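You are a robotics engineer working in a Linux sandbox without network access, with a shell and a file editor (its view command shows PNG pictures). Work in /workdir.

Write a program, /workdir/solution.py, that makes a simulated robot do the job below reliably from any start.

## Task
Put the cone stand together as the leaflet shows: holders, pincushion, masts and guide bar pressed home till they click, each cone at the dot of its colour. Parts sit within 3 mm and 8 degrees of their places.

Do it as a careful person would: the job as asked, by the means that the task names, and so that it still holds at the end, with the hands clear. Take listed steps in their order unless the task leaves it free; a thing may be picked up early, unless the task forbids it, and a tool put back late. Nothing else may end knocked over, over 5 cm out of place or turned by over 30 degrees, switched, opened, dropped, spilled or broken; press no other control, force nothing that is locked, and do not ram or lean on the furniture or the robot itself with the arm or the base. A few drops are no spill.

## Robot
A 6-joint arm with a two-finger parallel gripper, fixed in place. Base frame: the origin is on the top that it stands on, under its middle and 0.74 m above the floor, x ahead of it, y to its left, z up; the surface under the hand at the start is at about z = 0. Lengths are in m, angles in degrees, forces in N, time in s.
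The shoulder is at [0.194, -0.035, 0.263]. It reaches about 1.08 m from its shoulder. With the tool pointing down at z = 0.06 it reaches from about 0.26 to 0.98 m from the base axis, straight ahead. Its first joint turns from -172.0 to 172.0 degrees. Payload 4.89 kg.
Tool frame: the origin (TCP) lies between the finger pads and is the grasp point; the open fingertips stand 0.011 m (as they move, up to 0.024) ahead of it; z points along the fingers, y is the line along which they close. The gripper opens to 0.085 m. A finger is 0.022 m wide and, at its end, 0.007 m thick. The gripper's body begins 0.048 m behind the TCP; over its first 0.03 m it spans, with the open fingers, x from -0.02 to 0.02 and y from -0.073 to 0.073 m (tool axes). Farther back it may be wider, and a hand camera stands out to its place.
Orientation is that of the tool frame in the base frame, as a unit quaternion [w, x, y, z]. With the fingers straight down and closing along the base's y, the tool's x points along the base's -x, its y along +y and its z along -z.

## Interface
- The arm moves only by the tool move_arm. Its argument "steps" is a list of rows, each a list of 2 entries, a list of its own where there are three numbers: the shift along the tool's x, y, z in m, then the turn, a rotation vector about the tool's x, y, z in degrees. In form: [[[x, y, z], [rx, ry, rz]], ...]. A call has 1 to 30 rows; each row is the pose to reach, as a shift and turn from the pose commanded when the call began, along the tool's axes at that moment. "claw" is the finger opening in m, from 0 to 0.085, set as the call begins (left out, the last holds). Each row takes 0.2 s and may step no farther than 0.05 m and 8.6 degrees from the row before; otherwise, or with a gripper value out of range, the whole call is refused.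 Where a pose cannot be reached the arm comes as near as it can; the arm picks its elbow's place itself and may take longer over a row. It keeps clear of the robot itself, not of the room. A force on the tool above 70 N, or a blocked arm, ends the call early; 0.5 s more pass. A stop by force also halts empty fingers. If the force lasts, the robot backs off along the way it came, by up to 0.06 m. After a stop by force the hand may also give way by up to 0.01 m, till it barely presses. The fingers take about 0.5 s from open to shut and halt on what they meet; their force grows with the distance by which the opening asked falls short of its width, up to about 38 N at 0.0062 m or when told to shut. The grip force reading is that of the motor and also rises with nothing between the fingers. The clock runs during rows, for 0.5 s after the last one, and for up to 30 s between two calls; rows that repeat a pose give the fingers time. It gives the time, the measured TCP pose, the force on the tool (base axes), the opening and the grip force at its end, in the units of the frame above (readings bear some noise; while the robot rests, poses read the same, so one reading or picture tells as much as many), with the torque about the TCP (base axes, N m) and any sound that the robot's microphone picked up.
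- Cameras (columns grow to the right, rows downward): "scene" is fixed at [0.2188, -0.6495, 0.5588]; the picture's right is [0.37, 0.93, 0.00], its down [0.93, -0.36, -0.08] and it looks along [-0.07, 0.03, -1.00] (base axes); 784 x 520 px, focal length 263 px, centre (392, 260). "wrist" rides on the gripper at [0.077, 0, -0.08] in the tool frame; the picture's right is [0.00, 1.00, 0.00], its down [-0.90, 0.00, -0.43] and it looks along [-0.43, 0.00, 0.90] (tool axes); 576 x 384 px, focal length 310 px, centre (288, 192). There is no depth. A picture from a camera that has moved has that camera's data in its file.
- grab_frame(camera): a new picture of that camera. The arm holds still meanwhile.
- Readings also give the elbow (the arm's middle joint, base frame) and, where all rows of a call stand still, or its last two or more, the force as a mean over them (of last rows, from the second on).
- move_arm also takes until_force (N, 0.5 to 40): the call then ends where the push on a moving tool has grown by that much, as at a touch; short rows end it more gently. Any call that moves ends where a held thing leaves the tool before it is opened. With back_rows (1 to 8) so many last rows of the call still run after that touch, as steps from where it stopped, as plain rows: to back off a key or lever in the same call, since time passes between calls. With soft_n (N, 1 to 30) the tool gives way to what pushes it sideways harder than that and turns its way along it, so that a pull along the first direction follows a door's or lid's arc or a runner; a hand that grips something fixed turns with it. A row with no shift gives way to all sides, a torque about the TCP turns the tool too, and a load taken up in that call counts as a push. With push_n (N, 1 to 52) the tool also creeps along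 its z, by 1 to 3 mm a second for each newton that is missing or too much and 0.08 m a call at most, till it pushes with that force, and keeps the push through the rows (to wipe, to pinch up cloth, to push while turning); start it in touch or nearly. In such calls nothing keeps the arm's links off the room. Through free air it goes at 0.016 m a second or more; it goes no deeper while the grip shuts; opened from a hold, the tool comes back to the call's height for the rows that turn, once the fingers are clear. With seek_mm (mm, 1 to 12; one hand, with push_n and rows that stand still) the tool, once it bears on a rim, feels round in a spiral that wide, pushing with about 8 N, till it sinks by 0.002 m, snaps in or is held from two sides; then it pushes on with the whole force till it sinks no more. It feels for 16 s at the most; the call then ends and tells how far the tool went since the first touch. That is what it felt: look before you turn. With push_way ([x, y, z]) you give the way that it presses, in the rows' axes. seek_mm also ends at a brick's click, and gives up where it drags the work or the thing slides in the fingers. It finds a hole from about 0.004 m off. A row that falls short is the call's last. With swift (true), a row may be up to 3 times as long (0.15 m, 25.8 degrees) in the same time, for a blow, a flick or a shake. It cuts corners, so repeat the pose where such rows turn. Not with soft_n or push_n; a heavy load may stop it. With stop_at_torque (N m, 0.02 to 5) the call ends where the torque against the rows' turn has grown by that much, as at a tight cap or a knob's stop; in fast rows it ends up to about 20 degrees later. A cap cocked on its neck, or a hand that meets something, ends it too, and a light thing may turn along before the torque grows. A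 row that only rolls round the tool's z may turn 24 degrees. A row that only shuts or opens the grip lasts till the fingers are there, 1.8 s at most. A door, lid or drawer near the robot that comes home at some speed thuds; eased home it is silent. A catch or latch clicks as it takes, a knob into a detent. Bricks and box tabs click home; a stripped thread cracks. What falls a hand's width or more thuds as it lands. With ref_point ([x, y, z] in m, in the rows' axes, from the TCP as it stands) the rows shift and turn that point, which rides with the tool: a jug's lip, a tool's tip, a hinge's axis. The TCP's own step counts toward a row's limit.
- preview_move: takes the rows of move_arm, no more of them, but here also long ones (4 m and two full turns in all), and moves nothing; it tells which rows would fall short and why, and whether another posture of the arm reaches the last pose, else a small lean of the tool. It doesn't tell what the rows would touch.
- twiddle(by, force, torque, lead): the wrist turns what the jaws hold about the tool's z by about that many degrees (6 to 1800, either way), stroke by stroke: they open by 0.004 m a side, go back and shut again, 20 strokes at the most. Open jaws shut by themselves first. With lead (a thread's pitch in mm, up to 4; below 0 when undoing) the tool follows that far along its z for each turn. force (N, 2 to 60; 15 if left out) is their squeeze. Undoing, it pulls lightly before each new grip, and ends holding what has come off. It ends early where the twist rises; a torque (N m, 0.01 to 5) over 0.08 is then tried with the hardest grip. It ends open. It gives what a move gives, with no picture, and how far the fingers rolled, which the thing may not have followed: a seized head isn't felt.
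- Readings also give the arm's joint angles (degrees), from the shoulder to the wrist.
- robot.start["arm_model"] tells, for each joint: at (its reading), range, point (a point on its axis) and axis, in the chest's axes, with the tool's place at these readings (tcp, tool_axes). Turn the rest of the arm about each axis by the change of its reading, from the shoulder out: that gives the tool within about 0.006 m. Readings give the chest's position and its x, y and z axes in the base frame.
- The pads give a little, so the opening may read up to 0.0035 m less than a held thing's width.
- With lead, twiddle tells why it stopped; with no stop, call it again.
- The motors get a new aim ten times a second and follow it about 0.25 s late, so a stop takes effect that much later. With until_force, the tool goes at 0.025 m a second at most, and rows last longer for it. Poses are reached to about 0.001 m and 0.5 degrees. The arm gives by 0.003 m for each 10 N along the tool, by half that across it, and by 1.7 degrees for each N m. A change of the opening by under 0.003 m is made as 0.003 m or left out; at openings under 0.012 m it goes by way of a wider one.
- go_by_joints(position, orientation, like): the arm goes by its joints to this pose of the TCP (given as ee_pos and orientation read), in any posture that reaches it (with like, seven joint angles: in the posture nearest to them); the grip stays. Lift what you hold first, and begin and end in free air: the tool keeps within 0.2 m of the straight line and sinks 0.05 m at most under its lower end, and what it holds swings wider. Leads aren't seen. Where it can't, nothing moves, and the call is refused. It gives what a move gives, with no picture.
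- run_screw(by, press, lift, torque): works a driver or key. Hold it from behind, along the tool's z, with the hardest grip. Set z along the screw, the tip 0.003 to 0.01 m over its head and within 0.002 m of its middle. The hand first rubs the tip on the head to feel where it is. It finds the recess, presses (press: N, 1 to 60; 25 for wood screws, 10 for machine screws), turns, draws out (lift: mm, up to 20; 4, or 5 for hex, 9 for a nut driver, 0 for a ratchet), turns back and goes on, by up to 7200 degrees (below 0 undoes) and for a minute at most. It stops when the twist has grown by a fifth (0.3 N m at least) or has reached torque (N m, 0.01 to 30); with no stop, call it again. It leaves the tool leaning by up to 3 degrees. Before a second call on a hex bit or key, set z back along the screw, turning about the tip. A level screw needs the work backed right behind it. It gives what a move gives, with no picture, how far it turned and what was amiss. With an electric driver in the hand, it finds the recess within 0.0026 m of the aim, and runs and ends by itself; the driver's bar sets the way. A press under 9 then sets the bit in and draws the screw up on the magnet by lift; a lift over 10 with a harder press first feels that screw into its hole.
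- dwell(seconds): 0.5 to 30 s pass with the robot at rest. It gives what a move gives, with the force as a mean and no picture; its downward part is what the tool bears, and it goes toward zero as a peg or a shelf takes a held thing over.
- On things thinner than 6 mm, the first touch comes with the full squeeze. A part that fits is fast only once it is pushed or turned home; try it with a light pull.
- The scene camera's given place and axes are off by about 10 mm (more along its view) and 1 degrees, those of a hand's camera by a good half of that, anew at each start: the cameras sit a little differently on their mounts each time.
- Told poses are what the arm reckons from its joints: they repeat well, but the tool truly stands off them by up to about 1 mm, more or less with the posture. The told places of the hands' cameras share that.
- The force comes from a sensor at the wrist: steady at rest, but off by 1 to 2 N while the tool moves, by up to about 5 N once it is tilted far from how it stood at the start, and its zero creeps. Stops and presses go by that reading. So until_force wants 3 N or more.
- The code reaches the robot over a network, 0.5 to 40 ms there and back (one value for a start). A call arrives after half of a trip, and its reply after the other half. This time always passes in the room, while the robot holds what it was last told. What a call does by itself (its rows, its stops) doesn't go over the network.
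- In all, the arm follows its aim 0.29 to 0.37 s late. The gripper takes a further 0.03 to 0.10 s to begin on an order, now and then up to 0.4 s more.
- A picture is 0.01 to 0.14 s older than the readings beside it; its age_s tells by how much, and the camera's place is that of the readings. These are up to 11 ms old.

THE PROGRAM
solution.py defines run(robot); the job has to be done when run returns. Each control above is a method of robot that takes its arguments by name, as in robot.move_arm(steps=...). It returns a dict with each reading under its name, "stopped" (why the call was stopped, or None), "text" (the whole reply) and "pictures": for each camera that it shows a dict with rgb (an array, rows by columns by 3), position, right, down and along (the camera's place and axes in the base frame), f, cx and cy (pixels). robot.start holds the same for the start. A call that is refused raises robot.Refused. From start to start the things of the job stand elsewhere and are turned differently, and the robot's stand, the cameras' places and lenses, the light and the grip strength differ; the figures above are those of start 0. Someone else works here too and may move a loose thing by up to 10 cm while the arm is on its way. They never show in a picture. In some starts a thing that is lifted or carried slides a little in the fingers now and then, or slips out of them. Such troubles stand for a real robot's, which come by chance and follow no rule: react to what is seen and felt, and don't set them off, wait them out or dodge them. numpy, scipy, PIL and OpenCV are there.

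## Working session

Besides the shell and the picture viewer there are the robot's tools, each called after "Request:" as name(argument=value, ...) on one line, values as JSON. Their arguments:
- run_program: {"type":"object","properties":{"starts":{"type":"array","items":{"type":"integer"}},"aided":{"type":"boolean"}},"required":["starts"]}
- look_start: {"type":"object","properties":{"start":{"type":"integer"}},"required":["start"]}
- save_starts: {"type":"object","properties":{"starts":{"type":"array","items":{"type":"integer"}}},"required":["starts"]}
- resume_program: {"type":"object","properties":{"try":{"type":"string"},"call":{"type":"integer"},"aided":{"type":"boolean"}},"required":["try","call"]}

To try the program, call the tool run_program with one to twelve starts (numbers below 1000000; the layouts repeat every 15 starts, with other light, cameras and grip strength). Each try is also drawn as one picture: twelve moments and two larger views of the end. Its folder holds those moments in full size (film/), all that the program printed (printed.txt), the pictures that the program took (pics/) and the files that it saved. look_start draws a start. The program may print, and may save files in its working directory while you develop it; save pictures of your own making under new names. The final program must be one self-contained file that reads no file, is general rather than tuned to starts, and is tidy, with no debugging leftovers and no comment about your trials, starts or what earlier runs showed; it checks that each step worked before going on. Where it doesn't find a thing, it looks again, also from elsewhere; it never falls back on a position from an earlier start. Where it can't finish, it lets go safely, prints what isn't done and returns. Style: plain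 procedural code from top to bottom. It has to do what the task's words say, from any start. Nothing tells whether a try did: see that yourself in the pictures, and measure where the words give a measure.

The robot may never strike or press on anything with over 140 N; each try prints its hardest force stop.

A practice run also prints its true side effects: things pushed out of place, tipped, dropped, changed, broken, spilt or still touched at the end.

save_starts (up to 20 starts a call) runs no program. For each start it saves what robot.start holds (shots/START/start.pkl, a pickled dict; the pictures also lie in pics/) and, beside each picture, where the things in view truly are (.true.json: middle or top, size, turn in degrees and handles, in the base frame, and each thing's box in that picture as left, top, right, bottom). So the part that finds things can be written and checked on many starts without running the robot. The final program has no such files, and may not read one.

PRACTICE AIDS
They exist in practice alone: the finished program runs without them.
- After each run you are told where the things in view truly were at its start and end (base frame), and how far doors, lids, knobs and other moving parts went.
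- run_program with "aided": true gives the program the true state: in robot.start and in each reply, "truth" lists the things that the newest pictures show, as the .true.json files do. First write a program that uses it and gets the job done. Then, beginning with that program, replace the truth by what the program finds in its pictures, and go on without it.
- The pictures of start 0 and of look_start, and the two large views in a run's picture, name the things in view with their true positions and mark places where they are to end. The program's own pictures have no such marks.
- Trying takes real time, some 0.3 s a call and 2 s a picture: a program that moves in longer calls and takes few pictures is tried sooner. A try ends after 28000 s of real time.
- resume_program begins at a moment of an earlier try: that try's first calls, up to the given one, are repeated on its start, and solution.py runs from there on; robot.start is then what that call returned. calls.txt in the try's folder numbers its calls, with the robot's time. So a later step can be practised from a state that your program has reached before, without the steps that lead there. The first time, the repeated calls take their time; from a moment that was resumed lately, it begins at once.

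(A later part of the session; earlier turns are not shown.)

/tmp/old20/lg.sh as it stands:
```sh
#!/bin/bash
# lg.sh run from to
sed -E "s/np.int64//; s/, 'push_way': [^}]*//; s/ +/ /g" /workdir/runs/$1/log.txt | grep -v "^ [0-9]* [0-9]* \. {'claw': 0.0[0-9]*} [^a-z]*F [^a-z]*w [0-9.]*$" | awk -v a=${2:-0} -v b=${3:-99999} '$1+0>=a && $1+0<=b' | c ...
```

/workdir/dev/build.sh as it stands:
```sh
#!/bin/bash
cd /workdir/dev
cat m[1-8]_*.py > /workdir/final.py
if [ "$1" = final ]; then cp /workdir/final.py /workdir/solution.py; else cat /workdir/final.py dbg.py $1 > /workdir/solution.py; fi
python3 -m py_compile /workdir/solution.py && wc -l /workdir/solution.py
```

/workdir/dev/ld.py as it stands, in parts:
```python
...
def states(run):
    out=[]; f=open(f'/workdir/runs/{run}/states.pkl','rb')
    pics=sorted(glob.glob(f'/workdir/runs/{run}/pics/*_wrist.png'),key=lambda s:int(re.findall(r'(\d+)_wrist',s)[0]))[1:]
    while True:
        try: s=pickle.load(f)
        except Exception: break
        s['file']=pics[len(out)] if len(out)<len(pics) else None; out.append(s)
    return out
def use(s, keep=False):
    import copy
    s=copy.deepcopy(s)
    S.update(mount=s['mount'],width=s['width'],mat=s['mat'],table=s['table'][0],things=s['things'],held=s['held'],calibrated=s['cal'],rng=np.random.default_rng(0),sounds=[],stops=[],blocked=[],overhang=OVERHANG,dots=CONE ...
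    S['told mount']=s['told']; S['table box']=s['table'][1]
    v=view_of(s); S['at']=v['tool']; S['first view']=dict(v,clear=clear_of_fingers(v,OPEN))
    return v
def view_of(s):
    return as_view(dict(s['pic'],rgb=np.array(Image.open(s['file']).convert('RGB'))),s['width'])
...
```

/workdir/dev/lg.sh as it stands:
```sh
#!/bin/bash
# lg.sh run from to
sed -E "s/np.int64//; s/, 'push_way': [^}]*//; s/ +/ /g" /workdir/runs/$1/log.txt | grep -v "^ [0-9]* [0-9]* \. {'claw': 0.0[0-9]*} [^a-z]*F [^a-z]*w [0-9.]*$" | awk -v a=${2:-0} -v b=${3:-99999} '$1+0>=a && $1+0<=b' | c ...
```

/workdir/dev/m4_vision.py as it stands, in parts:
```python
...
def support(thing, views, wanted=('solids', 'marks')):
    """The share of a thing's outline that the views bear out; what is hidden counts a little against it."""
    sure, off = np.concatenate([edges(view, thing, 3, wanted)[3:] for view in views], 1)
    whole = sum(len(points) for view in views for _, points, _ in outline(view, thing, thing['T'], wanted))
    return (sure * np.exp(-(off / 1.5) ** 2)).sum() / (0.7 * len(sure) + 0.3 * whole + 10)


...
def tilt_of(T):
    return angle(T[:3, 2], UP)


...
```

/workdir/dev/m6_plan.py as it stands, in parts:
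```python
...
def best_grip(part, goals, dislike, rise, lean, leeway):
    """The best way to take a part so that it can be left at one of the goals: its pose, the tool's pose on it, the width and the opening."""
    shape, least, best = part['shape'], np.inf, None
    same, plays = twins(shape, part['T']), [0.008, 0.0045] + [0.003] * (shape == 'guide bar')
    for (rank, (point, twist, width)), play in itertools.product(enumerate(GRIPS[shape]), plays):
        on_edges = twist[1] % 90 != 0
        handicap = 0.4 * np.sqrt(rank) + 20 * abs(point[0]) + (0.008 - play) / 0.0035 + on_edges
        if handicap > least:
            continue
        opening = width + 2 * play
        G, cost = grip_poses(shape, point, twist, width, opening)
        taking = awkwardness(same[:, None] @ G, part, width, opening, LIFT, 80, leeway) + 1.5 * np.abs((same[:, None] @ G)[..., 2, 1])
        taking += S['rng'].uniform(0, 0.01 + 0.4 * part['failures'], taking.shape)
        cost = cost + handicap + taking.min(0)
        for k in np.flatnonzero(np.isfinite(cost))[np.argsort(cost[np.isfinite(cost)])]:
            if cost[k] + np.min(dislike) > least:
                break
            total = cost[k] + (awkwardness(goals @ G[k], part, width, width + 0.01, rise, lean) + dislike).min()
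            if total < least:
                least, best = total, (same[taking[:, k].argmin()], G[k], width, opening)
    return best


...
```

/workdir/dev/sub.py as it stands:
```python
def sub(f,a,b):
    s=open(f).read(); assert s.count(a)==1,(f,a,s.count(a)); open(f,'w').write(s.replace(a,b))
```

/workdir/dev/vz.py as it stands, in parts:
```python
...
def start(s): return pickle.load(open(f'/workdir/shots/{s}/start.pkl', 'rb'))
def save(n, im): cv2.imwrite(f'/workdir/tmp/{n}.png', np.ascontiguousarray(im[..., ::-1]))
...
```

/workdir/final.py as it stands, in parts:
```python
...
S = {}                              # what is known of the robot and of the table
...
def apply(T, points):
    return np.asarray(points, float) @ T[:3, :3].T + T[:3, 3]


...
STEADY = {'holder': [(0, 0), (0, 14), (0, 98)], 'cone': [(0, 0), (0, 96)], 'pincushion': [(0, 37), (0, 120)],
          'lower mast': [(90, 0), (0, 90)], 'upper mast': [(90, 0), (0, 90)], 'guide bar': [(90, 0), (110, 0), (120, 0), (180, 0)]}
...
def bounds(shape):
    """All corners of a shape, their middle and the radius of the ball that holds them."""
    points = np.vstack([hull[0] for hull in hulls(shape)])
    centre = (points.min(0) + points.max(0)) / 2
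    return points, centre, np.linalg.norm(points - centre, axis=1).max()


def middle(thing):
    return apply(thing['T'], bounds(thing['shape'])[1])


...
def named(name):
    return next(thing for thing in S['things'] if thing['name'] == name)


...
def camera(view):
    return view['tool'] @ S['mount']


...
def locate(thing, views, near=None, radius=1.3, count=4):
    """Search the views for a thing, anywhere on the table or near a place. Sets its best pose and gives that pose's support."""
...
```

```bash
cd /workdir/dev; ./lg.sh 045_start127 345 502 190 | cut -c1-190; grep -h -B12 -A12 "missed" ../runs/042_start99/log.txt | sed -E 's/ +/ /g' | cut -c1-170
```

```text
 345 774 . {'until_force': 4.0} [ 0.3167 -0.4708 0.1871] F [-1.4 -0.2 0. ] w 0.0208 stopped in row 6: touch
 346 776 . {'push_n': 10.0} [ 0.3169 -0.471 0.1868] F [-2.3 1.4 10.4] w 0.0208
 347 777 . {'push_n': 17.0} [ 0.3171 -0.4707 0.1861] F [-3.2 4.5 16.5] w 0.0208 heard: snap
 349 781 put_in -> done
 349 781 advance ==== guide bar (failures 0)
 355 794 study -> guide bar at [ 0.189 -0.194 0.023] tilt 0 err [-0.3 -0.6 -1. ] tilt 0.0/0 yaw -0.6
 355 794 take guide bar tool tilt 0 at [69. 0. 5.] open 0.030 gap 21.2 excess 0 q [-87. 14. 157. 170. 90. 167.]
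 359 805 . {'until_force': 6.0} [ 0.2067 -0.2602 0.0483] F [-1.6 -0.4 -1.1] w 0.0304
 362 808 put_in guide bar
 363 811 . {} [ 0.3094 -0.3865 0.1829] F [-1.8 -0.1 -1.1] w 0.0 stopped in row 8: the held thing left the tool
 363 811 TROUBLE in line_up the guide bar slipped out of the fingers
 363 811 recover 
 363 811 survey (array([ 0.3094, -0.3865, 0. ]), 0.16, 4)
 371 827 base_stayed -> True at [ 0.338 -0.509 0.042] tilt 0 err [-0.2 -1.5 -0. ] tilt 0.0/0 yaw -0.2 xy [ 337.814 -509.4917]
 376 845 study -> guide bar at [ 0.238 -0.315 0.008] tilt 9 err [ -1.1 2.1 -19.9] tilt 9.0/171 yaw 0.3
 376 845 advance ==== guide bar (failures 0)
 380 856 study -> guide bar at [ 0.238 -0.315 0.007] tilt 9 err [ -1.1 2.1 -20.6] tilt 9.0/171 yaw 0.2
 380 856 take guide bar tool tilt 9 at [ 0. 0. 10.] open 0.034 gap 20.9 excess 0 q [-81. 21. 140. 152. 91. -27.]
 384 870 . {'until_force': 6.0} [ 0.2389 -0.3195 0.0365] F [-1.1 -0.5 -0.2] w 0.0335
 387 873 put_in guide bar
 389 880 check_grip shift [-0.7 0.1 3.6] turn [ 0.3 -0.1 0.2] support 0.68 at [ 0.316 -0.467 0.234] tilt 0 err [ -0.1 -0.8 -21.3] tilt 0.4/180 yaw -0.4
 389 880 base_stayed -> True at [ 0.338 -0.509 0.042] tilt 0 err [-0.2 -1.2 -0. ] tilt 0.0/0 yaw -0.2 xy [ 337.7791 -509.217 ]
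 390 881 line_up -> home [ 0.3142 -0.4677 0.2304] tilt 0
 391 883 . {'until_force': 4.0} [ 0.3144 -0.4679 0.2254] F [-1.1 0. -1.2] w 0.0179
 394 886 check_grip shift [-0.7 0.1 3.6] turn [ 0.3 -0.1 0.2] support 0.67 at [ 0.315 -0.467 0.233] tilt 0 err [ 0.7 -1.1 -21. ] tilt 0.3/180 yaw -0.4
 394 886 base_stayed -> True at [ 0.338 -0.509 0.042] tilt 0 err [-0.3 -1.2 -0. ] tilt 0.0/0 yaw -0.2 xy [ 337.6801 -509.1691]
 395 888 line_up -> home [ 0.3141 -0.4676 0.2304] tilt 0
 396 890 . {'until_force': 4.0} [ 0.3142 -0.4671 0.225 ] F [-1.5 0.4 -0.9] w 0.0179
 397 892 check_base 
 404 912 base_stayed -> True at [ 0.338 -0.509 0.042] tilt 0 err [-0.2 -1.1 -0.1] tilt 0.0/0 yaw -0.2 xy [ 337.808 -509.1019]
 406 918 check_grip shift [-0.5 0.1 8.6] turn [0.4 0. 0.2] support 0.67 at [ 0.314 -0.467 0.229] tilt 1 err [ 0.2 -0.2 -20.3] tilt 0.7/180 yaw 0.4
 406 918 base_stayed -> True at [ 0.338 -0.509 0.042] tilt 0 err [-0.3 -1.2 -0.1] tilt 0.0/0 yaw -0.2 xy [ 337.711 -509.2183]
 407 919 line_up -> home [ 0.3148 -0.4666 0.2353] tilt 0
 408 921 . {'until_force': 4.0} [ 0.3151 -0.4662 0.2305] F [-1.2 0.4 -1. ] w 0.0179
 411 924 check_grip shift [-0.5 0.1 8.6] turn [0.4 0. 0.2] support 0.67 at [ 0.313 -0.467 0.229] tilt 1 err [ -0.5 -0.8 -20.4] tilt 0.5/180 yaw 0.4
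 411 924 base_stayed -> True at [ 0.337 -0.509 0.042] tilt 0 err [-0.5 -1.2 -0.1] tilt 0.0/0 yaw -0.2 xy [ 337.4658 -509.2282]
 412 926 line_up -> home [ 0.3146 -0.4666 0.2354] tilt 0
 413 928 . {'until_force': 4.0} [ 0.3152 -0.4663 0.2303] F [-1.3 0. -0.4] w 0.0179
 414 929 TROUBLE in put_in the guide bar does not go into its seat
 414 929 recover 
 414 929 put_down guide bar
 414 929 TROUBLE in put_down the guide bar cannot be left anywhere as it is held
 414 929 put_down guide bar
 414 929 TROUBLE in put_down the guide bar cannot be left anywhere as it is held
 414 929 put_down_by_touch guide bar
 416 942 . {'until_force': 4.0} [ 0.52 -0.3107 0.0347] F [-1.2 -0.8 0.4] w 0.0179 stopped in row 29: touch
 418 945 survey (array([ 0.52 , -0.3107, 0. ]), 0.16, 4)
 424 958 base_stayed -> True at [ 0.338 -0.509 0.042] tilt 0 err [-0.2 -1.3 -0.1] tilt 0.0/0 yaw -0.2 xy [ 337.7635 -509.3365]
 429 972 study -> guide bar at [ 0.52 -0.311 0.018] tilt 177 err [ 0.7 -1.4 -0.5] tilt 177.0/180 yaw -0.4
 429 972 advance ==== guide bar (failures 1)
 433 980 study -> guide bar at [ 0.511 -0.306 0.009] tilt 94 err [-7.7 3.8 -9. ] tilt 94.2/180 yaw -0.3
 433 980 take guide bar tool tilt 40 at [-66. 3. 15.] open 0.021 gap 5.5 excess 0 q [-37. 44. 112. 157. 130. -99.]
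 436 995 TROUBLE in take the guide bar is not where it was
 436 995 recover 
 436 995 advance ==== guide bar (failures 2)
 442 1007 study -> guide bar at [ 0.52 -0.311 0.018] tilt 179 err [ 0.9 -0.8 -0.4] tilt 178.7/180 yaw -0.3
 442 1007 take guide bar tool tilt 31 at [-0. -3. 5.] open 0.043 gap 26.3 excess 0 q [-54. 41. 134. 204. 78. -20.]
 446 1030 . {'until_force': 6.0} [ 0.5114 -0.3062 0.0382] F [-1.8 0.2 0.8] w 0.0432
 449 1034 put_down guide bar
 452 1045 check_grip shift [ 0.2 -0. 0.3] turn [-0.1 0.6 0. ] support 0.53 at [ 0.521 -0.309 0.056] tilt 119 err [-0.4 -0.1 -0.5] tilt 119.2/119 yaw 0.1
 454 1051 . {'until_force': 4.0} [ 0.5068 -0.3104 0.0347] F [-0.8 -0.7 -0.2] w 0.0279 stopped in row 10: touch
 456 1054 put_down -> at [ 0.52 -0.31 0.016] tilt 120
 456 1054 advance ==== guide bar (failures 2)
 462 1065 study -> guide bar at [ 0.512 -0.311 0.01 ] tilt 94 err [-0.7 -1.5 0.8] tilt 93.6/90 yaw -0.1
 462 1065 take guide bar tool tilt 40 at [-66. 3. 15.] open 0.021 gap 8.2 excess 0 q [-39. 47. 118. 191. 122. 42.]
 466 1080 . {'until_force': 6.0} [ 0.5243 -0.3624 0.0307] F [-2.1 1.6 0.6] w 0.0212
 469 1084 put_in guide bar
 472 1095 check_grip shift [-0.9 0.3 0.1] turn [0.5 0.3 0.2] support 0.29 at [ 0.316 -0.468 0.238] tilt 1 err [ 1.2 1.2 -1.1] tilt 0.9/0 yaw 0.3
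 472 1095 base_stayed -> True at [ 0.338 -0.509 0.042] tilt 0 err [-0.2 -1.3 -0.1] tilt 0.0/0 yaw -0.2 xy [ 337.7635 -509.3365]
 473 1097 line_up -> home [ 0.3687 -0.4621 0.208 ] tilt 91
 474 1100 . {'until_force': 4.0} [ 0.3684 -0.4622 0.2198] F [ 0. -0.6 -1.5] w 0.006 stopped in row 9: touch
 475 1117 . {'push_n': 3.0, 'seek_mm': 4.0} [ 0.3704 -0.4594 0.2082] F [ 0.4 -0.9 1.8] w 0.006 the tool went since the first touch: [0.0022, 0.0028, -0.0116]
 476 1117 check_grip shift [ 0. 0.1 -0.1] turn [ 0.3 -0.1 0.1] support 0.28 at [ 0.316 -0.465 0.198] tilt 1 err [ 1.1 1.5 -1.1] tilt 0.8/0 yaw -0.3
 479 1121 in_place -> guide bar False support 0.25 at [ 0.315 -0.467 0.197] tilt 0 err [ 0.6 -1.3 -1.6] tilt 0.0/0 yaw -0.2
 484 1132 in_place -> guide bar True support 0.67 at [ 0.315 -0.467 0.197] tilt 0 err [ 0.6 -1.3 -1.6] tilt 0.0/0 yaw -0.2
 484 1132 press guide bar
 487 1141 . {'until_force': 4.0} [ 0.315 -0.4678 0.2403] F [-1.8 0. 1.1] w 0.0 stopped in row 15: touch
 488 1142 . {'push_n': 10.0} [ 0.3152 -0.4683 0.2401] F [-2.2 0.8 11.3] w 0.0
 489 1143 . {'push_n': 17.0} [ 0.3151 -0.4685 0.24 ] F [-2.5 1. 16.2] w 0.0
 490 1145 . {'push_n': 24.0} [ 0.3151 -0.4686 0.2399] F [-3. 2.7 23.7] w 0.0
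 491 1146 . {'push_n': 31.0} [ 0.3152 -0.4683 0.2387] F [-3.2 5.2 29.3] w 0.0 heard: snap
 492 1148 put_in -> done
 492 1148 check_base 
 501 1180 base_stayed -> True at [ 0.338 -0.509 0.042] tilt 0 err [-0.2 -0.9 -0.1] tilt 0.0/0 yaw -0.1 xy [ 337.7656 -508.924 ]
 501 1180 in_place -> red cone True support 0.74 at [ 0.258 -0.578 0.071] tilt 0 err [-0.3 -0.1 -0.1] tilt 0.0/0
 501 1180 in_place -> yellow cone True support 0.67 at [ 0.318 -0.545 0.071] tilt 0 err [ 0.2 -0.8 -0.1] tilt 0.0/0
 501 1180 in_place -> green cone True support 0.70 at [ 0.379 -0.512 0.071] tilt 0 err [-0.4 -0.5 -0.1] tilt 0.0/0
 501 1180 in_place -> blue cone True support 0.72 at [ 0.439 -0.478 0.071] tilt 0 err [ 0. -0.3 -0.1] tilt 0.0/0
 501 1180 all_there -> True
 310 677 . {'until_force': 4.0} [ 0.155 -0.4907 0.1859] F [-2.6 -0.7 -2.1] w 0.0147 heard: snap stopped in row 6: touch
 311 678 . {'claw': 0.0267} [ 0.1547 -0.4905 0.187 ] F [-1.7 -0.4 0.1] w 0.0267
 312 680 put_in -> done
 312 680 advance ==== guide bar (failures 0)
 313 681 . {'claw': 0.085} [ 0.1528 -0.4663 0.2523] F [-1.4 0. 0.1] w 0.0852
 317 690 study -> guide bar at [ 0.194 -0.13 0.023] tilt 0 err [ 0.2 0.5 -0.5] tilt 0.0/0 yaw 0.0
 317 690 take guide bar tool tilt 30 at [69. 2. 12.] open 0.021 gap 11.8 excess 0 q [-46. 9. 155. 138. 105. 62.]
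 318 698 . {'claw': 0.0205} [ 0.2363 -0.1768 0.1548] F [-1.2 -1. -0.5] w 0.0204
 322 710 . {'until_force': 6.0} [ 0.222 -0.0669 0.0519] F [-2. -2.6 0.9] w 0.0201
 323 711 . {'claw': 0.016} [ 0.2219 -0.0669 0.0519] F [-1.9 -2.6 0.7] w 0.0159
 324 712 . {'claw': 0.0} [ 0.222 -0.067 0.052] F [-1.5 -2.4 1.3] w 0.0
 325 713 . {'claw': 0.0205} [ 0.222 -0.067 0.0519] F [-1.8 -2.3 0.7] w 0.0207
 326 715 TROUBLE in take the fingers missed the guide bar
 326 715 recover 
 326 715 advance ==== guide bar (failures 1)
 327 716 . {'claw': 0.085} [ 0.2562 -0.076 0.1118] F [-1.6 -2.1 0.3] w 0.0852
 331 724 study -> guide bar at [ 0.192 -0.13 0.023] tilt 0 err [-0.3 -0.1 -0.6] tilt 0.0/0 yaw -0.3
 331 724 take guide bar tool tilt 30 at [92. 0. 10.] open 0.030 gap 12.6 excess 0 q [-94. 15. 143. 128. 89. 1.]
 332 730 . {'claw': 0.0305} [ 0.237 -0.1783 0.1554] F [-0.3 -0.3 0. ] w 0.0303
 336 742 . {'until_force': 6.0} [ 0.182 -0.2341 0.0501] F [ 0.5 -0.3 -0.5] w 0.0303
 337 744 . {'claw': 0.016} [ 0.182 -0.2341 0.0501] F [ 0.5 -0.4 -0.6] w 0.0165
 338 745 . {'claw': 0.0} [ 0.182 -0.2342 0.05 ] F [ 0.4 -0.2 -0.6] w 0.0141
 339 746 put_in guide bar
 341 752 check_grip shift [ 0.2 0.2 -0.3] turn [0.3 0.1 0.3] support 0.62 at [ 0.154 -0.494 0.237] tilt 0 err [0.5 0.1 0.4] tilt 0.3/0 yaw 0.0
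 341 752 base_stayed -> True at [ 0.203 -0.49 0.042] tilt 0 err [ 0.1 0.8 -0.1] tilt 0.0/0 yaw 0.3 xy [ 203.0562 -490.1563]
```

```bash
cd /workdir/dev; sed -n '/^def support/,$p' m4_vision.py; sed -n 1,60p m2_shapes.py
```

```text
def support(thing, views, wanted=('solids', 'marks')):
    """The share of a thing's outline that the views bear out; what is hidden counts a little against it."""
    sure, off = np.concatenate([edges(view, thing, 3, wanted)[3:] for view in views], 1)
    whole = sum(len(points) for view in views for _, points, _ in outline(view, thing, thing['T'], wanted))
    return (sure * np.exp(-(off / 1.5) ** 2)).sum() / (0.7 * len(sure) + 0.3 * whole + 10)


def fit(thing, views, reaches, slack, axes=np.eye(3), wanted=('solids', 'marks')):
    """Move a thing till its outline lies on the edges in the views.

    slack tells how far it may be off: shifts in mm, then turns in degrees, along the axes. Six more numbers free the camera's mount too."""
    slack = np.array(slack) * np.resize(np.repeat([0.001, np.pi / 180], 3), len(slack))
    frame, mount = pose(middle(thing), axes), S['mount']
    local = inverse(frame) @ thing['T']
    x = np.zeros(len(slack))

    def poses(x):
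        return nudged(frame, x[:6]) @ local, nudged(mount, x[6:]) if len(x) > 6 else mount

    def misfit(x):
        T, lens = poses(x)
        return np.concatenate([((pixels(view, apply(inverse(view['tool'] @ lens) @ T, points)) - uv) * normals).sum(1)
                               for view, (points, normals, uv, _, _) in zip(views, found)])

    for reach in reaches:
        found = [edges(view, thing, reach, wanted) for view in views]
        sure = np.concatenate([f[3] for f in found])
        slopes = np.stack([misfit(x + 1e-5 * e) - misfit(x) for e in np.eye(len(x))], 1) / 1e-5
        for _ in range(4):
            miss = misfit(x)
            weighted = slopes * (0.2 * sure / (1 + (miss * 3.5 / reach) ** 2) ** 2)[:, None]
            x = x - np.linalg.solve(weighted.T @ slopes + np.diag(slack ** -2.), weighted.T @ miss + x / slack ** 2)
        thing['T'], S['mount'] = poses(x)


def grain_of(shape):
    """The step of a search for this shape."""
    return 0.012 if shape not in PARTS else 0.005 if shape == 'cone' else 0.003


def grid(low, high, step):
    return np.stack(np.meshgrid(np.arange(low[0], high[0] + 1e-6, step), np.arange(low[1], high[1] + 1e-6, step), [0.]), -1)[:, :, 0]


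def covered(view, things, spread):
    """The pixels of a view that these things cover, and a rim around them."""
    mask = np.zeros(view['clear'].shape, np.uint8)
    for thing in things:
        for points, planes, _ in hulls(thing['shape']):
            seen = apply(inverse(camera(view)) @ thing['T'], points)
            if planes is not None and seen[:, 2].min() > 0.02:
                cv2.fillConvexPoly(mask, cv2.convexHull(np.rint(pixels(view, seen)).astype(np.int32)), 1)
    return cv2.dilate(mask, np.ones((spread, spread), np.uint8)) > 0


def likely_spots(thing, views, count, near=None, radius=1.3):
    """Places where the views agree on a patch of the thing's colour and about its size."""
    shape = thing['shape']
    colours = [thing.get('colour') or SHAPES[shape][0][3]] + ['brown'] * (shape == 'pincushion')
    step = 1.5 * grain_of(shape)
    width = np.sort(np.ptp(hulls(shape)[0][0], axis=0))[1]
    margin = 0.05 + width / 2
    low, high = (S['table box'] if near is None else near[:2] + [[-radius], [radius]]) + [[-margin], [margin]]
    spots = grid(low, high, step)
    heights = {round(apply(resting(shape, turn('x', a) @ turn('y', b)), bounds(shape)[1])[2], 2) for a, b in RESTS[shape]}
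    known = [other for other in others(thing) if 'board' not in other['shape'] and (other['shape'] != 'base' or near is None)]
    maps = [np.where(covered(view, known, 3), np.nan, np.max([colour_map(view, c) for c in colours], 0)) for view in views]
    peaks = []
    for height in heights:
        points = spots + UP * (height + 0.006 * (shape in PARTS))
        like = np.array([pick_pixels(image, project(view, points), np.nan) for view, image in zip(views, maps)], np.float32)
        votes = np.nansum(like, 0) / (np.isfinite(like).sum(0) + 0.4).astype(np.float32)
        votes = cv2.GaussianBlur(votes, (0, 0), 0.25 * width / step) - 0.8 * cv2.GaussianBlur(votes, (0, 0), (1.2 * width + 0.01) / step)
        top = (votes == cv2.dilate(votes, np.ones((5, 5)))) & (votes > 0.04) & (inside_table(points) > -margin)
        peaks += list(zip(votes[top], points[top]))
    chosen = []
    for _, point in sorted(peaks, key=lambda peak: -peak[0]):
        taken = any(distance_to(other, point) < 0.002 for other in others(thing) if (other['shape'] in PARTS) == (shape in PARTS))
        too_far = near is not None and np.linalg.norm(point[:2] - near[:2]) > radius
        if not taken and not too_far and all(np.linalg.norm(point[:2] - p[:2]) > 3 * grain_of(shape) for p in chosen):
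            chosen.append(point)
        if len(chosen) == count:
            break
    return chosen


def guesses(thing, views, spot):
    """Try the thing's rests in all headings around a spot; the best of each rest as (score, pose)."""
    shape = thing['shape']
    grain, radius = grain_of(shape), bounds(shape)[2]
    span = grain * (3 if shape in PARTS else 12 if shape == 'leaflet' else 5)
    around = grid([-span, -span], [span, span], grain).reshape(-1, 3)
    shifts = np.vstack([around + UP * lift for lift in ((0, 0.008, 0.02) if shape in PARTS else [0])])
    best = []
    for about_x, about_y in RESTS[shape]:
        upright = about_x % 180 == 0 and about_y % 180 == 0
        sweep = 1 if upright and is_round(shape) else 180 if upright else 360
        tried = []
        for yaw in np.arange(0, sweep, np.degrees(1.8 * grain / radius)):
            T = shifted(resting(shape, turn('z', yaw) @ turn('x', about_x) @ turn('y', about_y)), spot * [1, 1, 0])
            total, count = np.zeros(len(shifts)), np.zeros(len(shifts))
            for view in views:
                to_camera = inverse(camera(view))
                for colour, points, normals in outline(view, thing, T, ['solids'], 28):
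                    seen = apply(to_camera @ T, points) + (shifts @ to_camera[:3, :3].T)[:, None]
                    uv, probe = pixels(view, seen), normals * grain * view['f'] / seen[..., 2:]
                    like = colour_map(view, colour)
                    step = pick_pixels(like, uv - probe, np.nan).astype(np.float32) - pick_pixels(like, uv + probe, np.nan)
                    weight = 0.4 if colour == 'pale' and shape == 'cone' else 1
                    total, count = total + weight * np.nansum(step, 1), count + weight * np.isfinite(step).sum(1)
            score = total / (count + (12 if shape in PARTS else 80))
            tried.append((score.max(), yaw, shifted(T, shifts[score.argmax()])))
        tried.sort(key=lambda t: -t[0])
        best += tried[:1] + [t for t in tried if abs((t[1] - tried[0][1] + 180) % 360 - 180) > 60][:1]
    return [(score, T) for score, _, T in best]


def tilt_of(T):
    return angle(T[:3, 2], UP)


def leans(part):
    """Whether a part is tilted as it could only be by leaning on something."""
    return all(abs(tilt_of(part['T']) - sum(rest)) > 5 for rest in [(0, 0)] + STEADY[part['shape']])


def settle(thing, views, reaches=(8, 5, 3, 2)):
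    """Fit a thing that rests on the table; one that is nearly upright is taken to be upright."""
    if thing['shape'] in PARTS:
        fit(thing, views, reaches, [10, 10, 4, 8, 8, 15])
        if tilt_of(thing['T']) > 5:
            return
        frame = pose(middle(thing))
        thing['T'] = frame @ pose([0, 0, 0], swing(thing['T'][:3, 2], UP)) @ inverse(frame) @ thing['T']
        fit(thing, views, reaches[-2:], [5, 5, 3, 0.01, 0.01, 10])
    else:
        fit(thing, views, reaches, [20, 20, 0.1, 0.01, 0.01, 8], wanted=['solids'])


def plausible(thing, views):
    """Whether a large thing stands on the table, with no bare mat showing through it."""
    points = apply(thing['T'], skin(thing['shape'], 0.04))
    inner = 0.8 * points + 0.2 * middle(thing)
    like = np.array([pick_pixels(colour_map(view, 'mat'), project(view, inner), np.nan) for view in views], np.float32)
    return np.nansum(like) < 0.12 * np.isfinite(like).sum() and inside_table(points[points[:, 2] < 0.03]).min(initial=0) > -0.08


def locate(thing, views, near=None, radius=1.3, count=4):
    """Search the views for a thing, anywhere on the table or near a place. Sets its best pose and gives that pose's support."""
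    tried, last = [], thing['T']
    for spot in likely_spots(thing, views, count, near, radius):
        if thing['shape'] in PARTS:
            good = [view for view in views if in_sight(view, spot[None], thing)[0]]
            good = sorted(good, key=lambda view: np.linalg.norm(camera(view)[:3, 3] - spot))[:4]
        else:
            good = sorted(views, key=lambda view: angle(apply(inverse(camera(view)), spot), UP))[:9]
        if good:
            tried += [(score, T, good) for score, T in guesses(thing, good, spot)]
    tried.sort(key=lambda t: -t[0])
    tried = [t for t in tried[:6] if t[0] > 0.55 * tried[0][0]]
    if thing['shape'] in PARTS:     # it may be where it was, or have fallen into a seat there
        tried += [(0, T, views) for T in [last] + seats_below(thing) if T is not None]
    best = (0.3 if thing['shape'] in PARTS else 0.1, None)
    for score, T, good in tried:
        thing['T'] = T
        settle(thing, good, (6, 4, 3, 2) if thing['shape'] in PARTS else (14, 10, 8))
        merit = support(thing, good) - 0.04 * leans(thing) if thing['shape'] in PARTS else score
        clash = any(distance_to(other, middle(thing)) < 0 for other in others(thing)) and seat_under(thing) is None
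        if merit > best[0] and not clash and (thing['shape'] in PARTS or plausible(thing, good)):
            best = (merit, thing['T'])
    thing['T'] = best[1]
    return 0 if best[1] is None else best[0]


# ---------------------------------------------------------------- the things' shapes
# A shape is a list of convex solids in the thing's own frame, whose origin is the middle of the face that it seats on:
# ('box', middle, size, colour) or ('round', (x, y), [(radius, height), ...], colour). Flat ones are marks and holes.

PLATE_TOP, PIN_TOP = 0.022, 0.084
PIN_X, PIN_Y, DOT_Y = (-0.1035, -0.0345, 0.0345, 0.1035), -0.022, -0.06
SLOT_SEAT, ROUND_SEAT = (0, 0.048, 0.038), (0.1, 0.044, 0.032)
CONE_COLOURS = ('red', 'yellow', 'green', 'blue')
TENON = ('box', (0, 0, -0.0065), (0.011, 0.005, 0.013), 'tenon')
SHAPES = {
    'holder': [('round', (0, 0), [(0.0171, 0), (0.0116, 0.044)], 'grey'),
               ('round', (0, 0), [(0.0025, 0.044)], 'dark')],
    'cone': [('round', (0, 0), [(0.026, 0.007), (0.0175, 0.0885)], 'thread'),
             ('round', (0, 0), [(0.0217, 0), (0.021, 0.007)], 'pale'),
             ('round', (0, 0), [(0.0124, 0.0885), (0.0114, 0.098)], 'pale'),
             ('round', (0, 0), [(0.0088, 0.098)], 'dark')],
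    'pincushion': [('round', (0, 0), [(0.0176, 0.012), (0.0185, 0.016), (0.0174, 0.021), (0.0145, 0.026), (0.008, 0.0298), (0.002, 0.031)], 'pink'),
                   ('round', (0, 0), [(0.019, 0), (0.019, 0.012)], 'brown'),
                   ('round', (0, 0), [(0.0047, -0.01), (0.0057, -0.008), (0.0057, 0)], 'brown')],
    'lower mast': [('box', (0, 0, 0.0425), (0.024, 0.018, 0.085), 'dark green'), TENON,
                   ('box', (0, 0, 0.085), (0.012, 0.0063, 0), 'dark')],
    'upper mast': [('box', (0, 0, 0.035), (0.021, 0.015, 0.07), 'pale'), TENON,
                   ('box', (0, 0, 0.07), (0.012, 0.0063, 0), 'dark')],
    'guide bar': [('box', (0, 0, 0.011), (0.027, 0.0175, 0.022), 'black'), TENON,
                  ('box', (0, 0, 0.0148), (0.2, 0.014, 0.0055), 'black')]
    + [('round', (x, 0), [(0.0046, 0.0185)], 'bright') for x in (-0.09, -0.035, 0.035, 0.09)],
    'base': [('box', (0, 0, 0.013), (0.29, 0.145, 0.018), 'white'),
             ('box', (0, 0, 0.002), (0.25, 0.1, 0.004), None),
             ('box', (0, 0.048, 0.03), (0.028, 0.022, 0.016), None),
             ('round', ROUND_SEAT[:2], [(0.0155, PLATE_TOP), (0.0155, ROUND_SEAT[2])], None)]
    + [('round', (x, PIN_Y), [(0.002, PLATE_TOP), (0.002, PIN_TOP)], None) for x in PIN_X]
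    + [('round', (x, DOT_Y), [(0.006, PLATE_TOP)], 'dark') for x in PIN_X]
    + [('box', SLOT_SEAT, (0.012, 0.0063, 0), 'dark'), ('round', ROUND_SEAT[:2], [(0.0064, ROUND_SEAT[2])], 'dark')],
    'cone board': [('box', (0, 0, 0.0045), (0.21, 0.27, 0.009), 'wood')],
    'mast board': [('box', (0, 0, 0.0095), (0.21, 0.27, 0.019), 'wood')],
    'leaflet': [('box', (0, 0, 0), (0.42, 0.297, 0.002), 'pale')],
    'robot stand': [('box', (0.015, -0.04, 0.085), (0.275, 0.345, 0.032), None),
                    ('round', (0, 0), [(0.11, 0), (0.11, 0.08)], None),
                    ('round', (0.06, 0), [(0.07, 0.1), (0.07, 0.33)], None),
                    ('round', (-0.085, -0.17), [(0.038, 0.1), (0.038, 1.0)], None)],
}
MARKS = ('dark', 'bright')
PARTS = ('holder', 'pincushion', 'cone', 'lower mast', 'upper mast', 'guide bar')
# How each shape may rest, as (tilt about its x axis, tilt about its y axis).
RESTS = {'holder': [(0, 0), (0, 84), (0, 98), (0, 112), (0, 180)], 'cone': [(0, 0), (0, 96)],
         'pincushion': [(0, 0), (0, 37), (0, 90), (0, 120), (0, 155)],
         'lower mast': [(0, 0), (90, 0), (0, 90)], 'upper mast': [(0, 0), (90, 0), (0, 90)],
         'guide bar': [(0, 0), (45, 0), (90, 0), (180, 0)],
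         'base': [(0, 0)], 'cone board': [(0, 0)], 'mast board': [(0, 0)], 'leaflet': [(63, 0)]}
# The tilts at which a part may be let go on the bare mat; one that leans a little settles by itself.
STEADY = {'holder': [(0, 0), (0, 14), (0, 98)], 'cone': [(0, 0), (0, 96)], 'pincushion': [(0, 37), (0, 120)],
          'lower mast': [(90, 0), (0, 90)], 'upper mast': [(90, 0), (0, 90)], 'guide bar': [(90, 0), (110, 0), (120, 0), (180, 0)]}
# How far above its seat a part first meets its pin or hole, and how far above it the part may stick unless it is pressed.
ENTRY = {'holder': PIN_TOP - PLATE_TOP, 'cone': PIN_TOP - PLATE_TOP, 'pincushion': 0.01, 'lower mast': 0.013, 'upper mast': 0.013, 'guide bar': 0.013}
STICKS = {'holder': 0.033, 'cone': 0.003, 'pincushion': 0.005, 'lower mast': 0.005, 'upper mast': 0.005, 'guide bar': 0.005}


def corners(solid):
```

```bash
cd /workdir/runs; python3 - <<'E'
import glob,re,collections
c=collections.defaultdict(list)
for f in sorted(glob.glob('04[0-9]_*/log.txt')+glob.glob('03[89]_*/log.txt')):
    L=open(f).read().split('\n'); s=int(re.search(r'start(\d+)',f)[1])
    for i,l in enumerate(L):
        m=re.search(r'take guide bar tool tilt (\d+) at \[(.*?)\] open (\S+) gap (\S+)',l)
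        if m:
            out='ok'
            for k in L[i+1:]:
                if '====' in k: break
                if 'TROUBLE' in k: out=k.split('TROUBLE in ')[1][:40]; break
            c[(m[1],' '.join(m[2].split()))].append(f'L{s%15}:{m[4]}:{out}')
for k,v in sorted(c.items()): print(k,v)
E
```

```text
('0', '0. 0. 10.') ['L1:40.9:ok', 'L1:39.6:ok', 'L11:43.2:ok', 'L11:40.2:ok', 'L1:40.3:ok', 'L1:41.6:ok']
('0', '69. 0. 5.') ['L7:21.5:ok', 'L7:21.2:line_up the guide bar slipped out of the']
('0', '88. 0. 5.') ['L10:21.4:ok']
('0', '95. 0. 5.') ['L2:16.5:ok', 'L6:18.3:ok']
('10', '67. 0. 5.') ['L3:11.8:ok', 'L4:16.5:ok', 'L5:15.4:ok', 'L7:15.1:ok', 'L2:16.5:ok', 'L3:11.9:ok', 'L6:15.5:ok', 'L8:15.2:ok', 'L13:16.6:ok', 'L14:15.2:ok', 'L10:16.7:ok', 'L13:17.9:ok', 'L14:15.3:ok', 'L3:12.2:ok', 'L4:15.4:ok', 'L5:17.5:ok', 'L4:15.3:ok', 'L3:11.5:ok', 'L4:16.6:ok', 'L5:13.9:ok', 'L6:15.9:ok', 'L14:14.7:ok', 'L4:17.6:ok']
('10', '68. 0. 10.') ['L5:20.6:ok']
('10', '86. 0. 5.') ['L12:15.6:ok', 'L12:18.7:ok']
('10', '87. 0. 10.') ['L12:22.6:ok']
('22', '-68. 1. 15.') ['L9:9.3:ok']
('30', '69. 2. 12.') ['L0:10.0:ok', 'L9:9.5:put_in the guide bar slipped round in th', 'L0:10.0:ok', 'L9:11.0:ok', 'L0:10.2:ok', 'L9:11.8:take the fingers missed the guide bar', 'L0:10.7:take the fingers missed the guide bar']
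('30', '92. 0. 10.') ['L9:12.6:ok', 'L0:4.0:ok']
('31', '-0. -3. 5.') ['L7:26.3:ok']
('40', '-66. 3. 15.') ['L7:5.5:take the guide bar is not where it was', 'L7:8.2:ok']
('9', '0. 0. 10.') ['L7:20.9:put_in the guide bar does not go into it']
```

```bash
cd /workdir/dev; cat ld.py; python3 - <<'E'
from sub import sub
sub('m6_plan.py', "(0.008 - play) / 0.0035 + on_edges", "(0.008 - play) / 0.0035 + 3 * on_edges")
sub('m4_vision.py', '''def leans(part):
    """Whether a part is tilted as it could only be by leaning on something."""
    return all(abs(tilt_of(part['T']) - sum(rest)) > 5 for rest in [(0, 0)] + STEADY[part['shape']])
''', '''def oddness(part):
    """What speaks against a part's pose: a tilt that it could only have by leaning on something, or a corner under the table's top."""
    leans = all(abs(tilt_of(part['T']) - sum(rest)) > 5 for rest in [(0, 0)] + STEADY[part['shape']])
    sunk = apply(part['T'], bounds(part['shape'])[0])[:, 2].min() < -0.006
    return 0.04 * leans + 0.12 * sunk
''')
sub('m4_vision.py', "support(thing, good) - 0.04 * leans(thing)", "support(thing, good) - oddness(thing)")
E
grep -n "leans(" m*.py; ./build.sh
```

```text
import sys, pickle, glob, re, time
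sys.path.insert(0,'/workdir')
import numpy as np
np.set_printoptions(suppress=True, linewidth=200, precision=4)
exec(open('/workdir/final.py').read())
from PIL import Image
def states(run):
    out=[]; f=open(f'/workdir/runs/{run}/states.pkl','rb')
    pics=sorted(glob.glob(f'/workdir/runs/{run}/pics/*_wrist.png'),key=lambda s:int(re.findall(r'(\d+)_wrist',s)[0]))[1:]
    while True:
        try: s=pickle.load(f)
        except Exception: break
        s['file']=pics[len(out)] if len(out)<len(pics) else None; out.append(s)
    return out
def use(s, keep=False):
    import copy
    s=copy.deepcopy(s)
    S.update(mount=s['mount'],width=s['width'],mat=s['mat'],table=s['table'][0],things=s['things'],held=s['held'],calibrated=s['cal'],rng=np.random.default_rng(0),sounds=[],stops=[],blocked=[],overhang=OVERHANG,dots=CONE_COLOURS)
    S['told mount']=s['told']; S['table box']=s['table'][1]
    v=view_of(s); S['at']=v['tool']; S['first view']=dict(v,clear=clear_of_fingers(v,OPEN))
    return v
def view_of(s):
    return as_view(dict(s['pic'],rgb=np.array(Image.open(s['file']).convert('RGB'))),s['width'])
def bare(s):
    import copy
    s=copy.deepcopy(s)
    S.update(mount=s['mount'],width=s['width'],mat=s['mat'],table=s['table'][0],things=s['things'],held=s['held'],calibrated=s['cal'],rng=np.random.default_rng(0),sounds=[],stops=[],blocked=[],overhang=OVERHANG,dots=CONE_COLOURS)
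    S['told mount']=s['told']; S['table box']=s['table'][1]; S['at']=camera_pose(s['pic'])@inverse(s['told'])
1796 /workdir/solution.py
```

```bash
cd /workdir/dev; cat > /tmp/t1.py <<'E'
import sys; sys.path.insert(0,'/workdir/dev')
from ld import *
import ld
runs=sys.argv[1:]
low=[]
for run in runs:
    st=states(run)
    for l in open(f'/workdir/runs/{run}/log.txt'):
        m=re.match(r'\s*(\d+).*study -> (.*) at \[(.*?)\] tilt (\d+) err \[(.*?)\] tilt (\S+)/(\d+)',l)
        if not m: continue
        call=int(m[1]); p=np.array(m[3].split(),float); true=p-np.array(m[5].split(),float)/1000
        ss=[s for s in st if s['call']<=call][-2:]
        use(ss[-1]); views=[view_of(s) for s in ss]
        part=min([t for t in S['things'] if t['name']==m[2] and t['T'] is not None],key=lambda t:np.linalg.norm(middle(t)-p))
        r=locate(part,views,middle(part),0.02,2)
        if part['T'] is None: print(run,call,m[2],'none'); continue
        e=np.linalg.norm(middle(part)-true)*1000; z=apply(part['T'], bounds(part['shape'])[0])[:, 2].min(); low.append(z)
        if e>3 or r<0.45 or z<-0.004 or np.linalg.norm(p-true)>0.003: print(run,call,m[2],'r %.2f err %.1f (was %.1f) tilt %.0f/%s low %.4f'%(r,e,np.linalg.norm(p-true)*1000,tilt_of(part['T']),m[7],z),flush=True)
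print(len(low),np.sort(low)[:8])
E
(python3 /tmp/t1.py 045_start127 045_start125 045_start133 045_start121 > /tmp/o1 &  python3 /tmp/t1.py 045_start139 045_start134 045_start126 045_start120 > /tmp/o2; wait); cat /tmp/o1 /tmp/o2
```

```text
045_start127 376 guide bar r 0.52 err 20.0 (was 20.0) tilt 9/171 low -0.0101
045_start127 380 guide bar r 0.56 err 20.4 (was 20.7) tilt 9/171 low -0.0108
045_start127 433 guide bar r 0.50 err 12.0 (was 12.4) tilt 95/180 low -0.0012
79 [-0.0108 -0.0101 -0.0015 -0.0013 -0.0013 -0.0012 -0.0012 -0.001 ]
045_start139 195 holder r 0.44 err 1.1 (was 0.5) tilt 99/99 low 0.0002
74 [-0.0011 -0.001  -0.001  -0.001  -0.001  -0.0009 -0.0008 -0.0008]
```

```bash
cd /workdir/dev; cat > /tmp/t2.py <<'E'
import sys; sys.path.insert(0,'/workdir/dev')
from ld import *
import ld
st=states('045_start127'); ims=[]
_s=ld.settle
def settle2(t,v,r):
    a=(tilt_of(t['T']),middle(t)); _s(t,v,r); print('   from %.0f'%a[0],a[1],'to %.0f'%tilt_of(t['T']),middle(t),'sup %.2f odd %.2f'%(support(t,v),oddness(t)))
ld.settle=settle2
for call in (376,380,429,433):
    ss=[s for s in st if s['call']<=call][-2:]
    use(ss[-1]); views=[view_of(s) for s in ss]; part=named('guide bar')
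    print(call,[ (u['centre'],u['tilt']) for u in ss[-1]['truth'] if 'guide' in u['name']], [camera(v)[:3,3] for v in views], part['T'][:3,0])
    locate(part,views,middle(part),0.02,2)
    ims+= [v['rgb'] for v in views]
Image.fromarray(np.vstack([np.hstack(ims[2:4]),np.hstack(ims[6:])]).astype(np.uint8)).save('/tmp/m.png')
E
python3 /tmp/t2.py
```

```text
376 [([0.239, -0.317, 0.028], 171)] [array([ 0.1746, -0.4556,  0.2051]), array([ 0.1543, -0.2575,  0.236 ])] [-0.5845  0.7997  0.1369]
   from 180 [ 0.2396 -0.317   0.0255] to 177 [ 0.2388 -0.3173  0.0256] sup 0.42 odd 0.00
   from 0 [ 0.2366 -0.317   0.0175] to 6 [ 0.238  -0.3167  0.0137] sup 0.44 odd 0.04
   from 0 [ 0.2306 -0.308   0.0175] to 0 [ 0.2312 -0.309   0.0191] sup 0.24 odd 0.00
   from 180 [ 0.2276 -0.302   0.0255] to 178 [ 0.2291 -0.3019  0.0255] sup 0.33 odd 0.00
   from 45 [ 0.2396 -0.317   0.0221] to 43 [ 0.2399 -0.3174  0.0196] sup 0.28 odd 0.04
   from 45 [ 0.2276 -0.293   0.0221] to 47 [ 0.2285 -0.293   0.0223] sup 0.21 odd 0.04
   from 8 [ 0.2381 -0.3155  0.0077] to 9 [ 0.2379 -0.3149  0.0081] sup 0.68 odd 0.16
380 [([0.239, -0.317, 0.028], 171)] [array([ 0.1635, -0.246 ,  0.2366]), array([ 0.1539, -0.4436,  0.2047])] [-0.5852  0.7978  0.1449]
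   from 0 [ 0.2364 -0.3149  0.0175] to 0 [ 0.2376 -0.3172  0.0147] sup 0.32 odd 0.00
   from 0 [ 0.2289 -0.3059  0.0175] to 0 [ 0.2295 -0.3061  0.0164] sup 0.22 odd 0.00
   from 180 [ 0.2364 -0.3179  0.0375] to 176 [ 0.2378 -0.3186  0.036 ] sup 0.35 odd 0.00
   from 180 [ 0.2379 -0.3149  0.0255] to 176 [ 0.239  -0.3178  0.0254] sup 0.43 odd 0.00
   from 45 [ 0.2514 -0.3209  0.0141] to 47 [ 0.2511 -0.3224  0.0147] sup 0.22 odd 0.04
   from 45 [ 0.2229 -0.3119  0.0141] to 42 [ 0.2239 -0.312   0.0122] sup 0.21 odd 0.04
   from 9 [ 0.2379 -0.3149  0.0081] to 9 [ 0.2379 -0.3149  0.0074] sup 0.72 odd 0.16
429 [([0.519, -0.31, 0.018], 180)] [array([ 0.4739, -0.4584,  0.2124]), array([ 0.3674, -0.2917,  0.2146])] [ 0.5061  0.8624 -0.0098]
   from 180 [ 0.5216 -0.3082  0.0175] to 176 [ 0.5204 -0.3107  0.0195] sup 0.47 odd 0.00
   from 180 [ 0.5216 -0.3067  0.0175] to 177 [ 0.5213 -0.3083  0.0177] sup 0.45 odd 0.00
   from 90 [ 0.5336 -0.3082  0.0088] to 95 [ 0.5334 -0.3086  0.0093] sup 0.43 odd 0.00
   from 45 [ 0.5246 -0.3187  0.0141] to 43 [ 0.5267 -0.3164  0.0116] sup 0.28 odd 0.04
   from 90 [ 0.5186 -0.2932  0.0088] to 85 [ 0.5188 -0.2929  0.0076] sup 0.37 odd 0.00
   from 90 [ 0.5246 -0.3217  0.0088] to 95 [ 0.5261 -0.3204  0.0098] sup 0.44 odd 0.04
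   from 178 [ 0.5201 -0.3112  0.0166] to 177 [ 0.5197 -0.3113  0.0175] sup 0.51 odd 0.00
433 [([0.519, -0.31, 0.018], 180)] [array([ 0.3654, -0.3122,  0.2144]), array([ 0.4923, -0.1589,  0.2134])] [ 0.5065  0.8622 -0.0052]
   from 45 [ 0.5197 -0.3129  0.0141] to 47 [ 0.5222 -0.316   0.0101] sup 0.34 odd 0.04
   from 180 [ 0.5197 -0.3129  0.0175] to 176 [ 0.5204 -0.3116  0.0168] sup 0.41 odd 0.00
   from 45 [ 0.5182 -0.3069  0.0221] to 44 [ 0.5191 -0.3097  0.0196] sup 0.28 odd 0.04
   from 180 [ 0.5182 -0.3069  0.0255] to 175 [ 0.5187 -0.3097  0.0218] sup 0.34 odd 0.00
   from 90 [ 0.5107 -0.3069  0.0088] to 95 [ 0.5112 -0.3062  0.0094] sup 0.54 odd 0.04
   from 90 [ 0.5332 -0.3069  0.0088] to 91 [ 0.5318 -0.3081  0.011 ] sup 0.42 odd 0.00
   from 177 [ 0.5197 -0.3114  0.0175] to 179 [ 0.5197 -0.3113  0.0167] sup 0.47 odd 0.00
```

View /tmp/m.png

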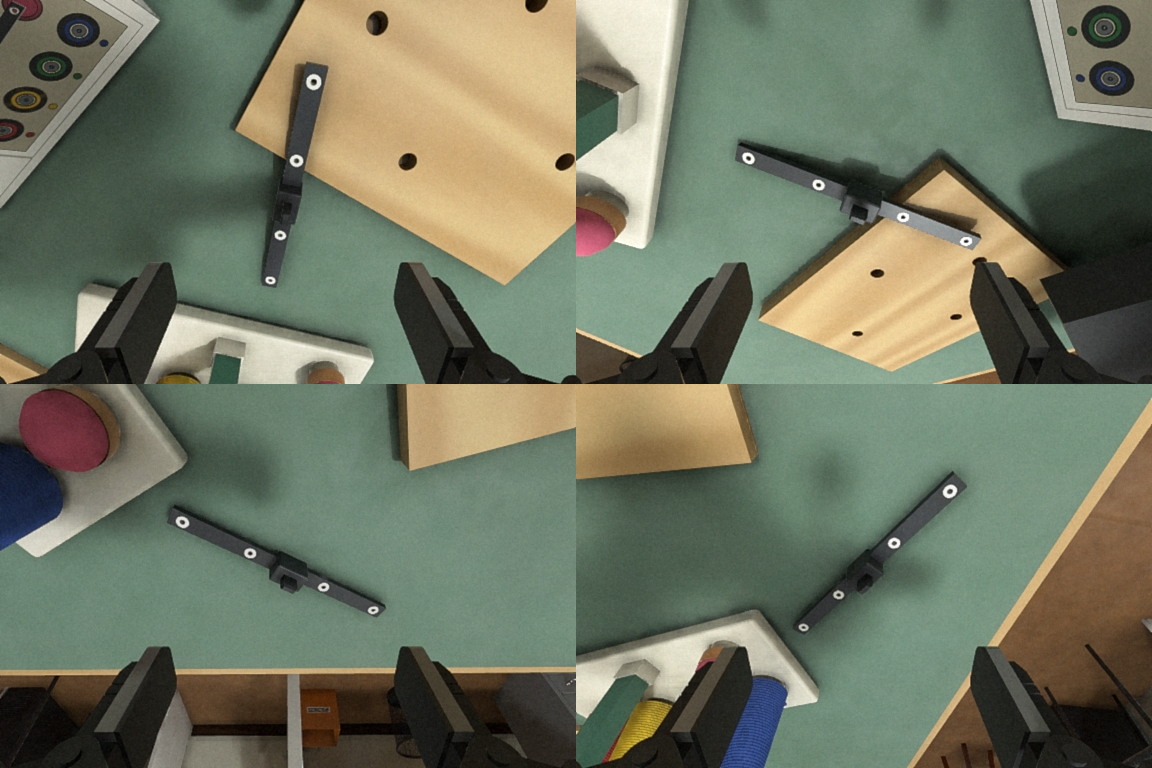

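```bash
cd /workdir/dev; sed -n '60,92p' m2_shapes.py; sed -n '/^def outline/,/^def support/p' m4_vision.py
```

```text
def corners(solid):
    """Points whose convex hull is the solid."""
    form, at, size, _ = solid
    if form == 'box':
        return np.array(list(itertools.product((-0.5, 0.5), repeat=3))) * size + at
    around = turn('z', np.arange(0, 360, 10))[:, :, 0]
    return np.vstack([around * radius + [at[0], at[1], height] for radius, height in size])


@functools.cache
def hulls(shape):
    """Each solid's corners, bounding planes (none for a mark) and colour."""
    return [(corners(solid), None if solid[3] in MARKS else np.unique(ConvexHull(corners(solid)).equations.round(7), axis=0), solid[3])
            for solid in SHAPES[shape]]


@functools.cache
def bounds(shape):
    """All corners of a shape, their middle and the radius of the ball that holds them."""
    points = np.vstack([hull[0] for hull in hulls(shape)])
    centre = (points.min(0) + points.max(0)) / 2
    return points, centre, np.linalg.norm(points - centre, axis=1).max()


def middle(thing):
    return apply(thing['T'], bounds(thing['shape'])[1])


def is_round(shape):
    return SHAPES[shape][0][0] == 'round'


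def resting(shape, R):
def outline(view, thing, T, wanted, most=120):
    """For each wanted solid of a thing at pose T: its colour, and points and outward normals along its edge in the view."""
    to_camera = inverse(camera(view)) @ T
    eye = inverse(to_camera)[:3, 3]
    for number, (points, _, colour) in enumerate(hulls(thing['shape'])):
        seen = apply(to_camera, points)
        if colour == 'tenon':       # it shows only on a part that lies
            colour = hulls(thing['shape'])[0][2] if T[2, 2] < 0.8 else None
        if colour is None or ('marks' if colour in MARKS else 'solids') not in wanted or seen[:, 2].min() < 0.02:
            continue
        uv = pixels(view, seen)
        ring = cv2.convexHull(uv.astype(np.float32), returnPoints=False)[:, 0]
        ring = np.r_[ring, ring[0]]
        along = np.r_[0, np.cumsum(np.linalg.norm(np.diff(uv[ring], axis=0), axis=1))]
        count = int(np.clip(along[-1] / (2 if colour in MARKS else 4), 4, most))
        at = (np.arange(count) + 0.5) * along[-1] / count
        k = np.clip(np.searchsorted(along, at) - 1, 0, len(ring) - 2)
        share = ((at - along[k]) / (along[k + 1] - along[k] + 1e-9))[:, None]
        edge = points[ring[k]] * (1 - share) + points[ring[k + 1]] * share
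        normals = unit(uv[ring[k + 1]] - uv[ring[k]])[:, ::-1] * [1, -1]
        free = ~behind(eye, edge, thing['shape'], np.eye(4), number)
        if free.any():
            yield thing.get('colour') if colour == 'thread' else colour, edge[free], normals[free]


def edges(view, thing, reach, wanted):
    """Look across a thing's outline, this many pixels each way, for its edge in the picture.

    Gives the outline's points and normals, the pixels of the edge, how sure each is, and how far off it lies."""
    found = [np.zeros((0, 9))]
    for colour, points, normals in outline(view, thing, thing['T'], wanted):
        seen = in_sight(view, apply(thing['T'], points), thing)
        points, normals = points[seen], normals[seen]
        if not len(points):
            continue
        uv = project(view, apply(thing['T'], points))
        steps = np.arange(-2 * reach - 4, 2 * reach + 5) / 2
        across = uv[:, None] + normals[:, None] * steps[:, None]
        along = (normals[:, ::-1] * [1, -1])[:, None]
        rgb = sum(cv2.remap(view['rgb'], (across + along * s).astype(np.float32), None, cv2.INTER_LINEAR, borderMode=cv2.BORDER_REPLICATE)
                  for s in (-1, 0, 1)) / 3
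        slope = np.linalg.norm(rgb[:, 6:-2] - rgb[:, 2:-6], axis=2)
        inner, outer = rgb[:, :-8], rgb[:, 8:]
        if colour in MARKS:
            change = np.log((outer.min(2) + 10) / (inner.min(2) + 10)) * (2 if colour == 'dark' else -2)
        else:
            change = likeness(hue_of(inner), colour) - 0.7 * likeness(hue_of(outer), colour)
        sure = change.clip(0.05, 1) * np.minimum(slope / (0.12 * (inner + outer).mean(2) + 8), 1) * pick_pixels(view['clear'], across[:, 4:-4], 0)
        peak = (slope[:, 1:-1] >= slope[:, :-2]) & (slope[:, 1:-1] > slope[:, 2:])
        k = (peak * (sure * slope ** 0.3 * np.exp(-0.7 * (steps[4:-4] / reach) ** 2))[:, 1:-1]).argmax(1) + 1
        rows = np.arange(len(k))
        before, top, after = slope[rows, k - 1], slope[rows, k], slope[rows, k + 1]
        off = steps[4:-4][k] + 0.25 * ((after - before) / np.maximum(2 * top - before - after, 1e-3)).clip(-1, 1)
        found.append(np.c_[points, normals, uv + normals * off[:, None], sure[rows, k] * peak[rows, k - 1], off])
    found = np.vstack(found)
    return found[:, :3], found[:, 3:5], found[:, 5:7], found[:, 7], found[:, 8]


def support(thing, views, wanted=('solids', 'marks')):
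```

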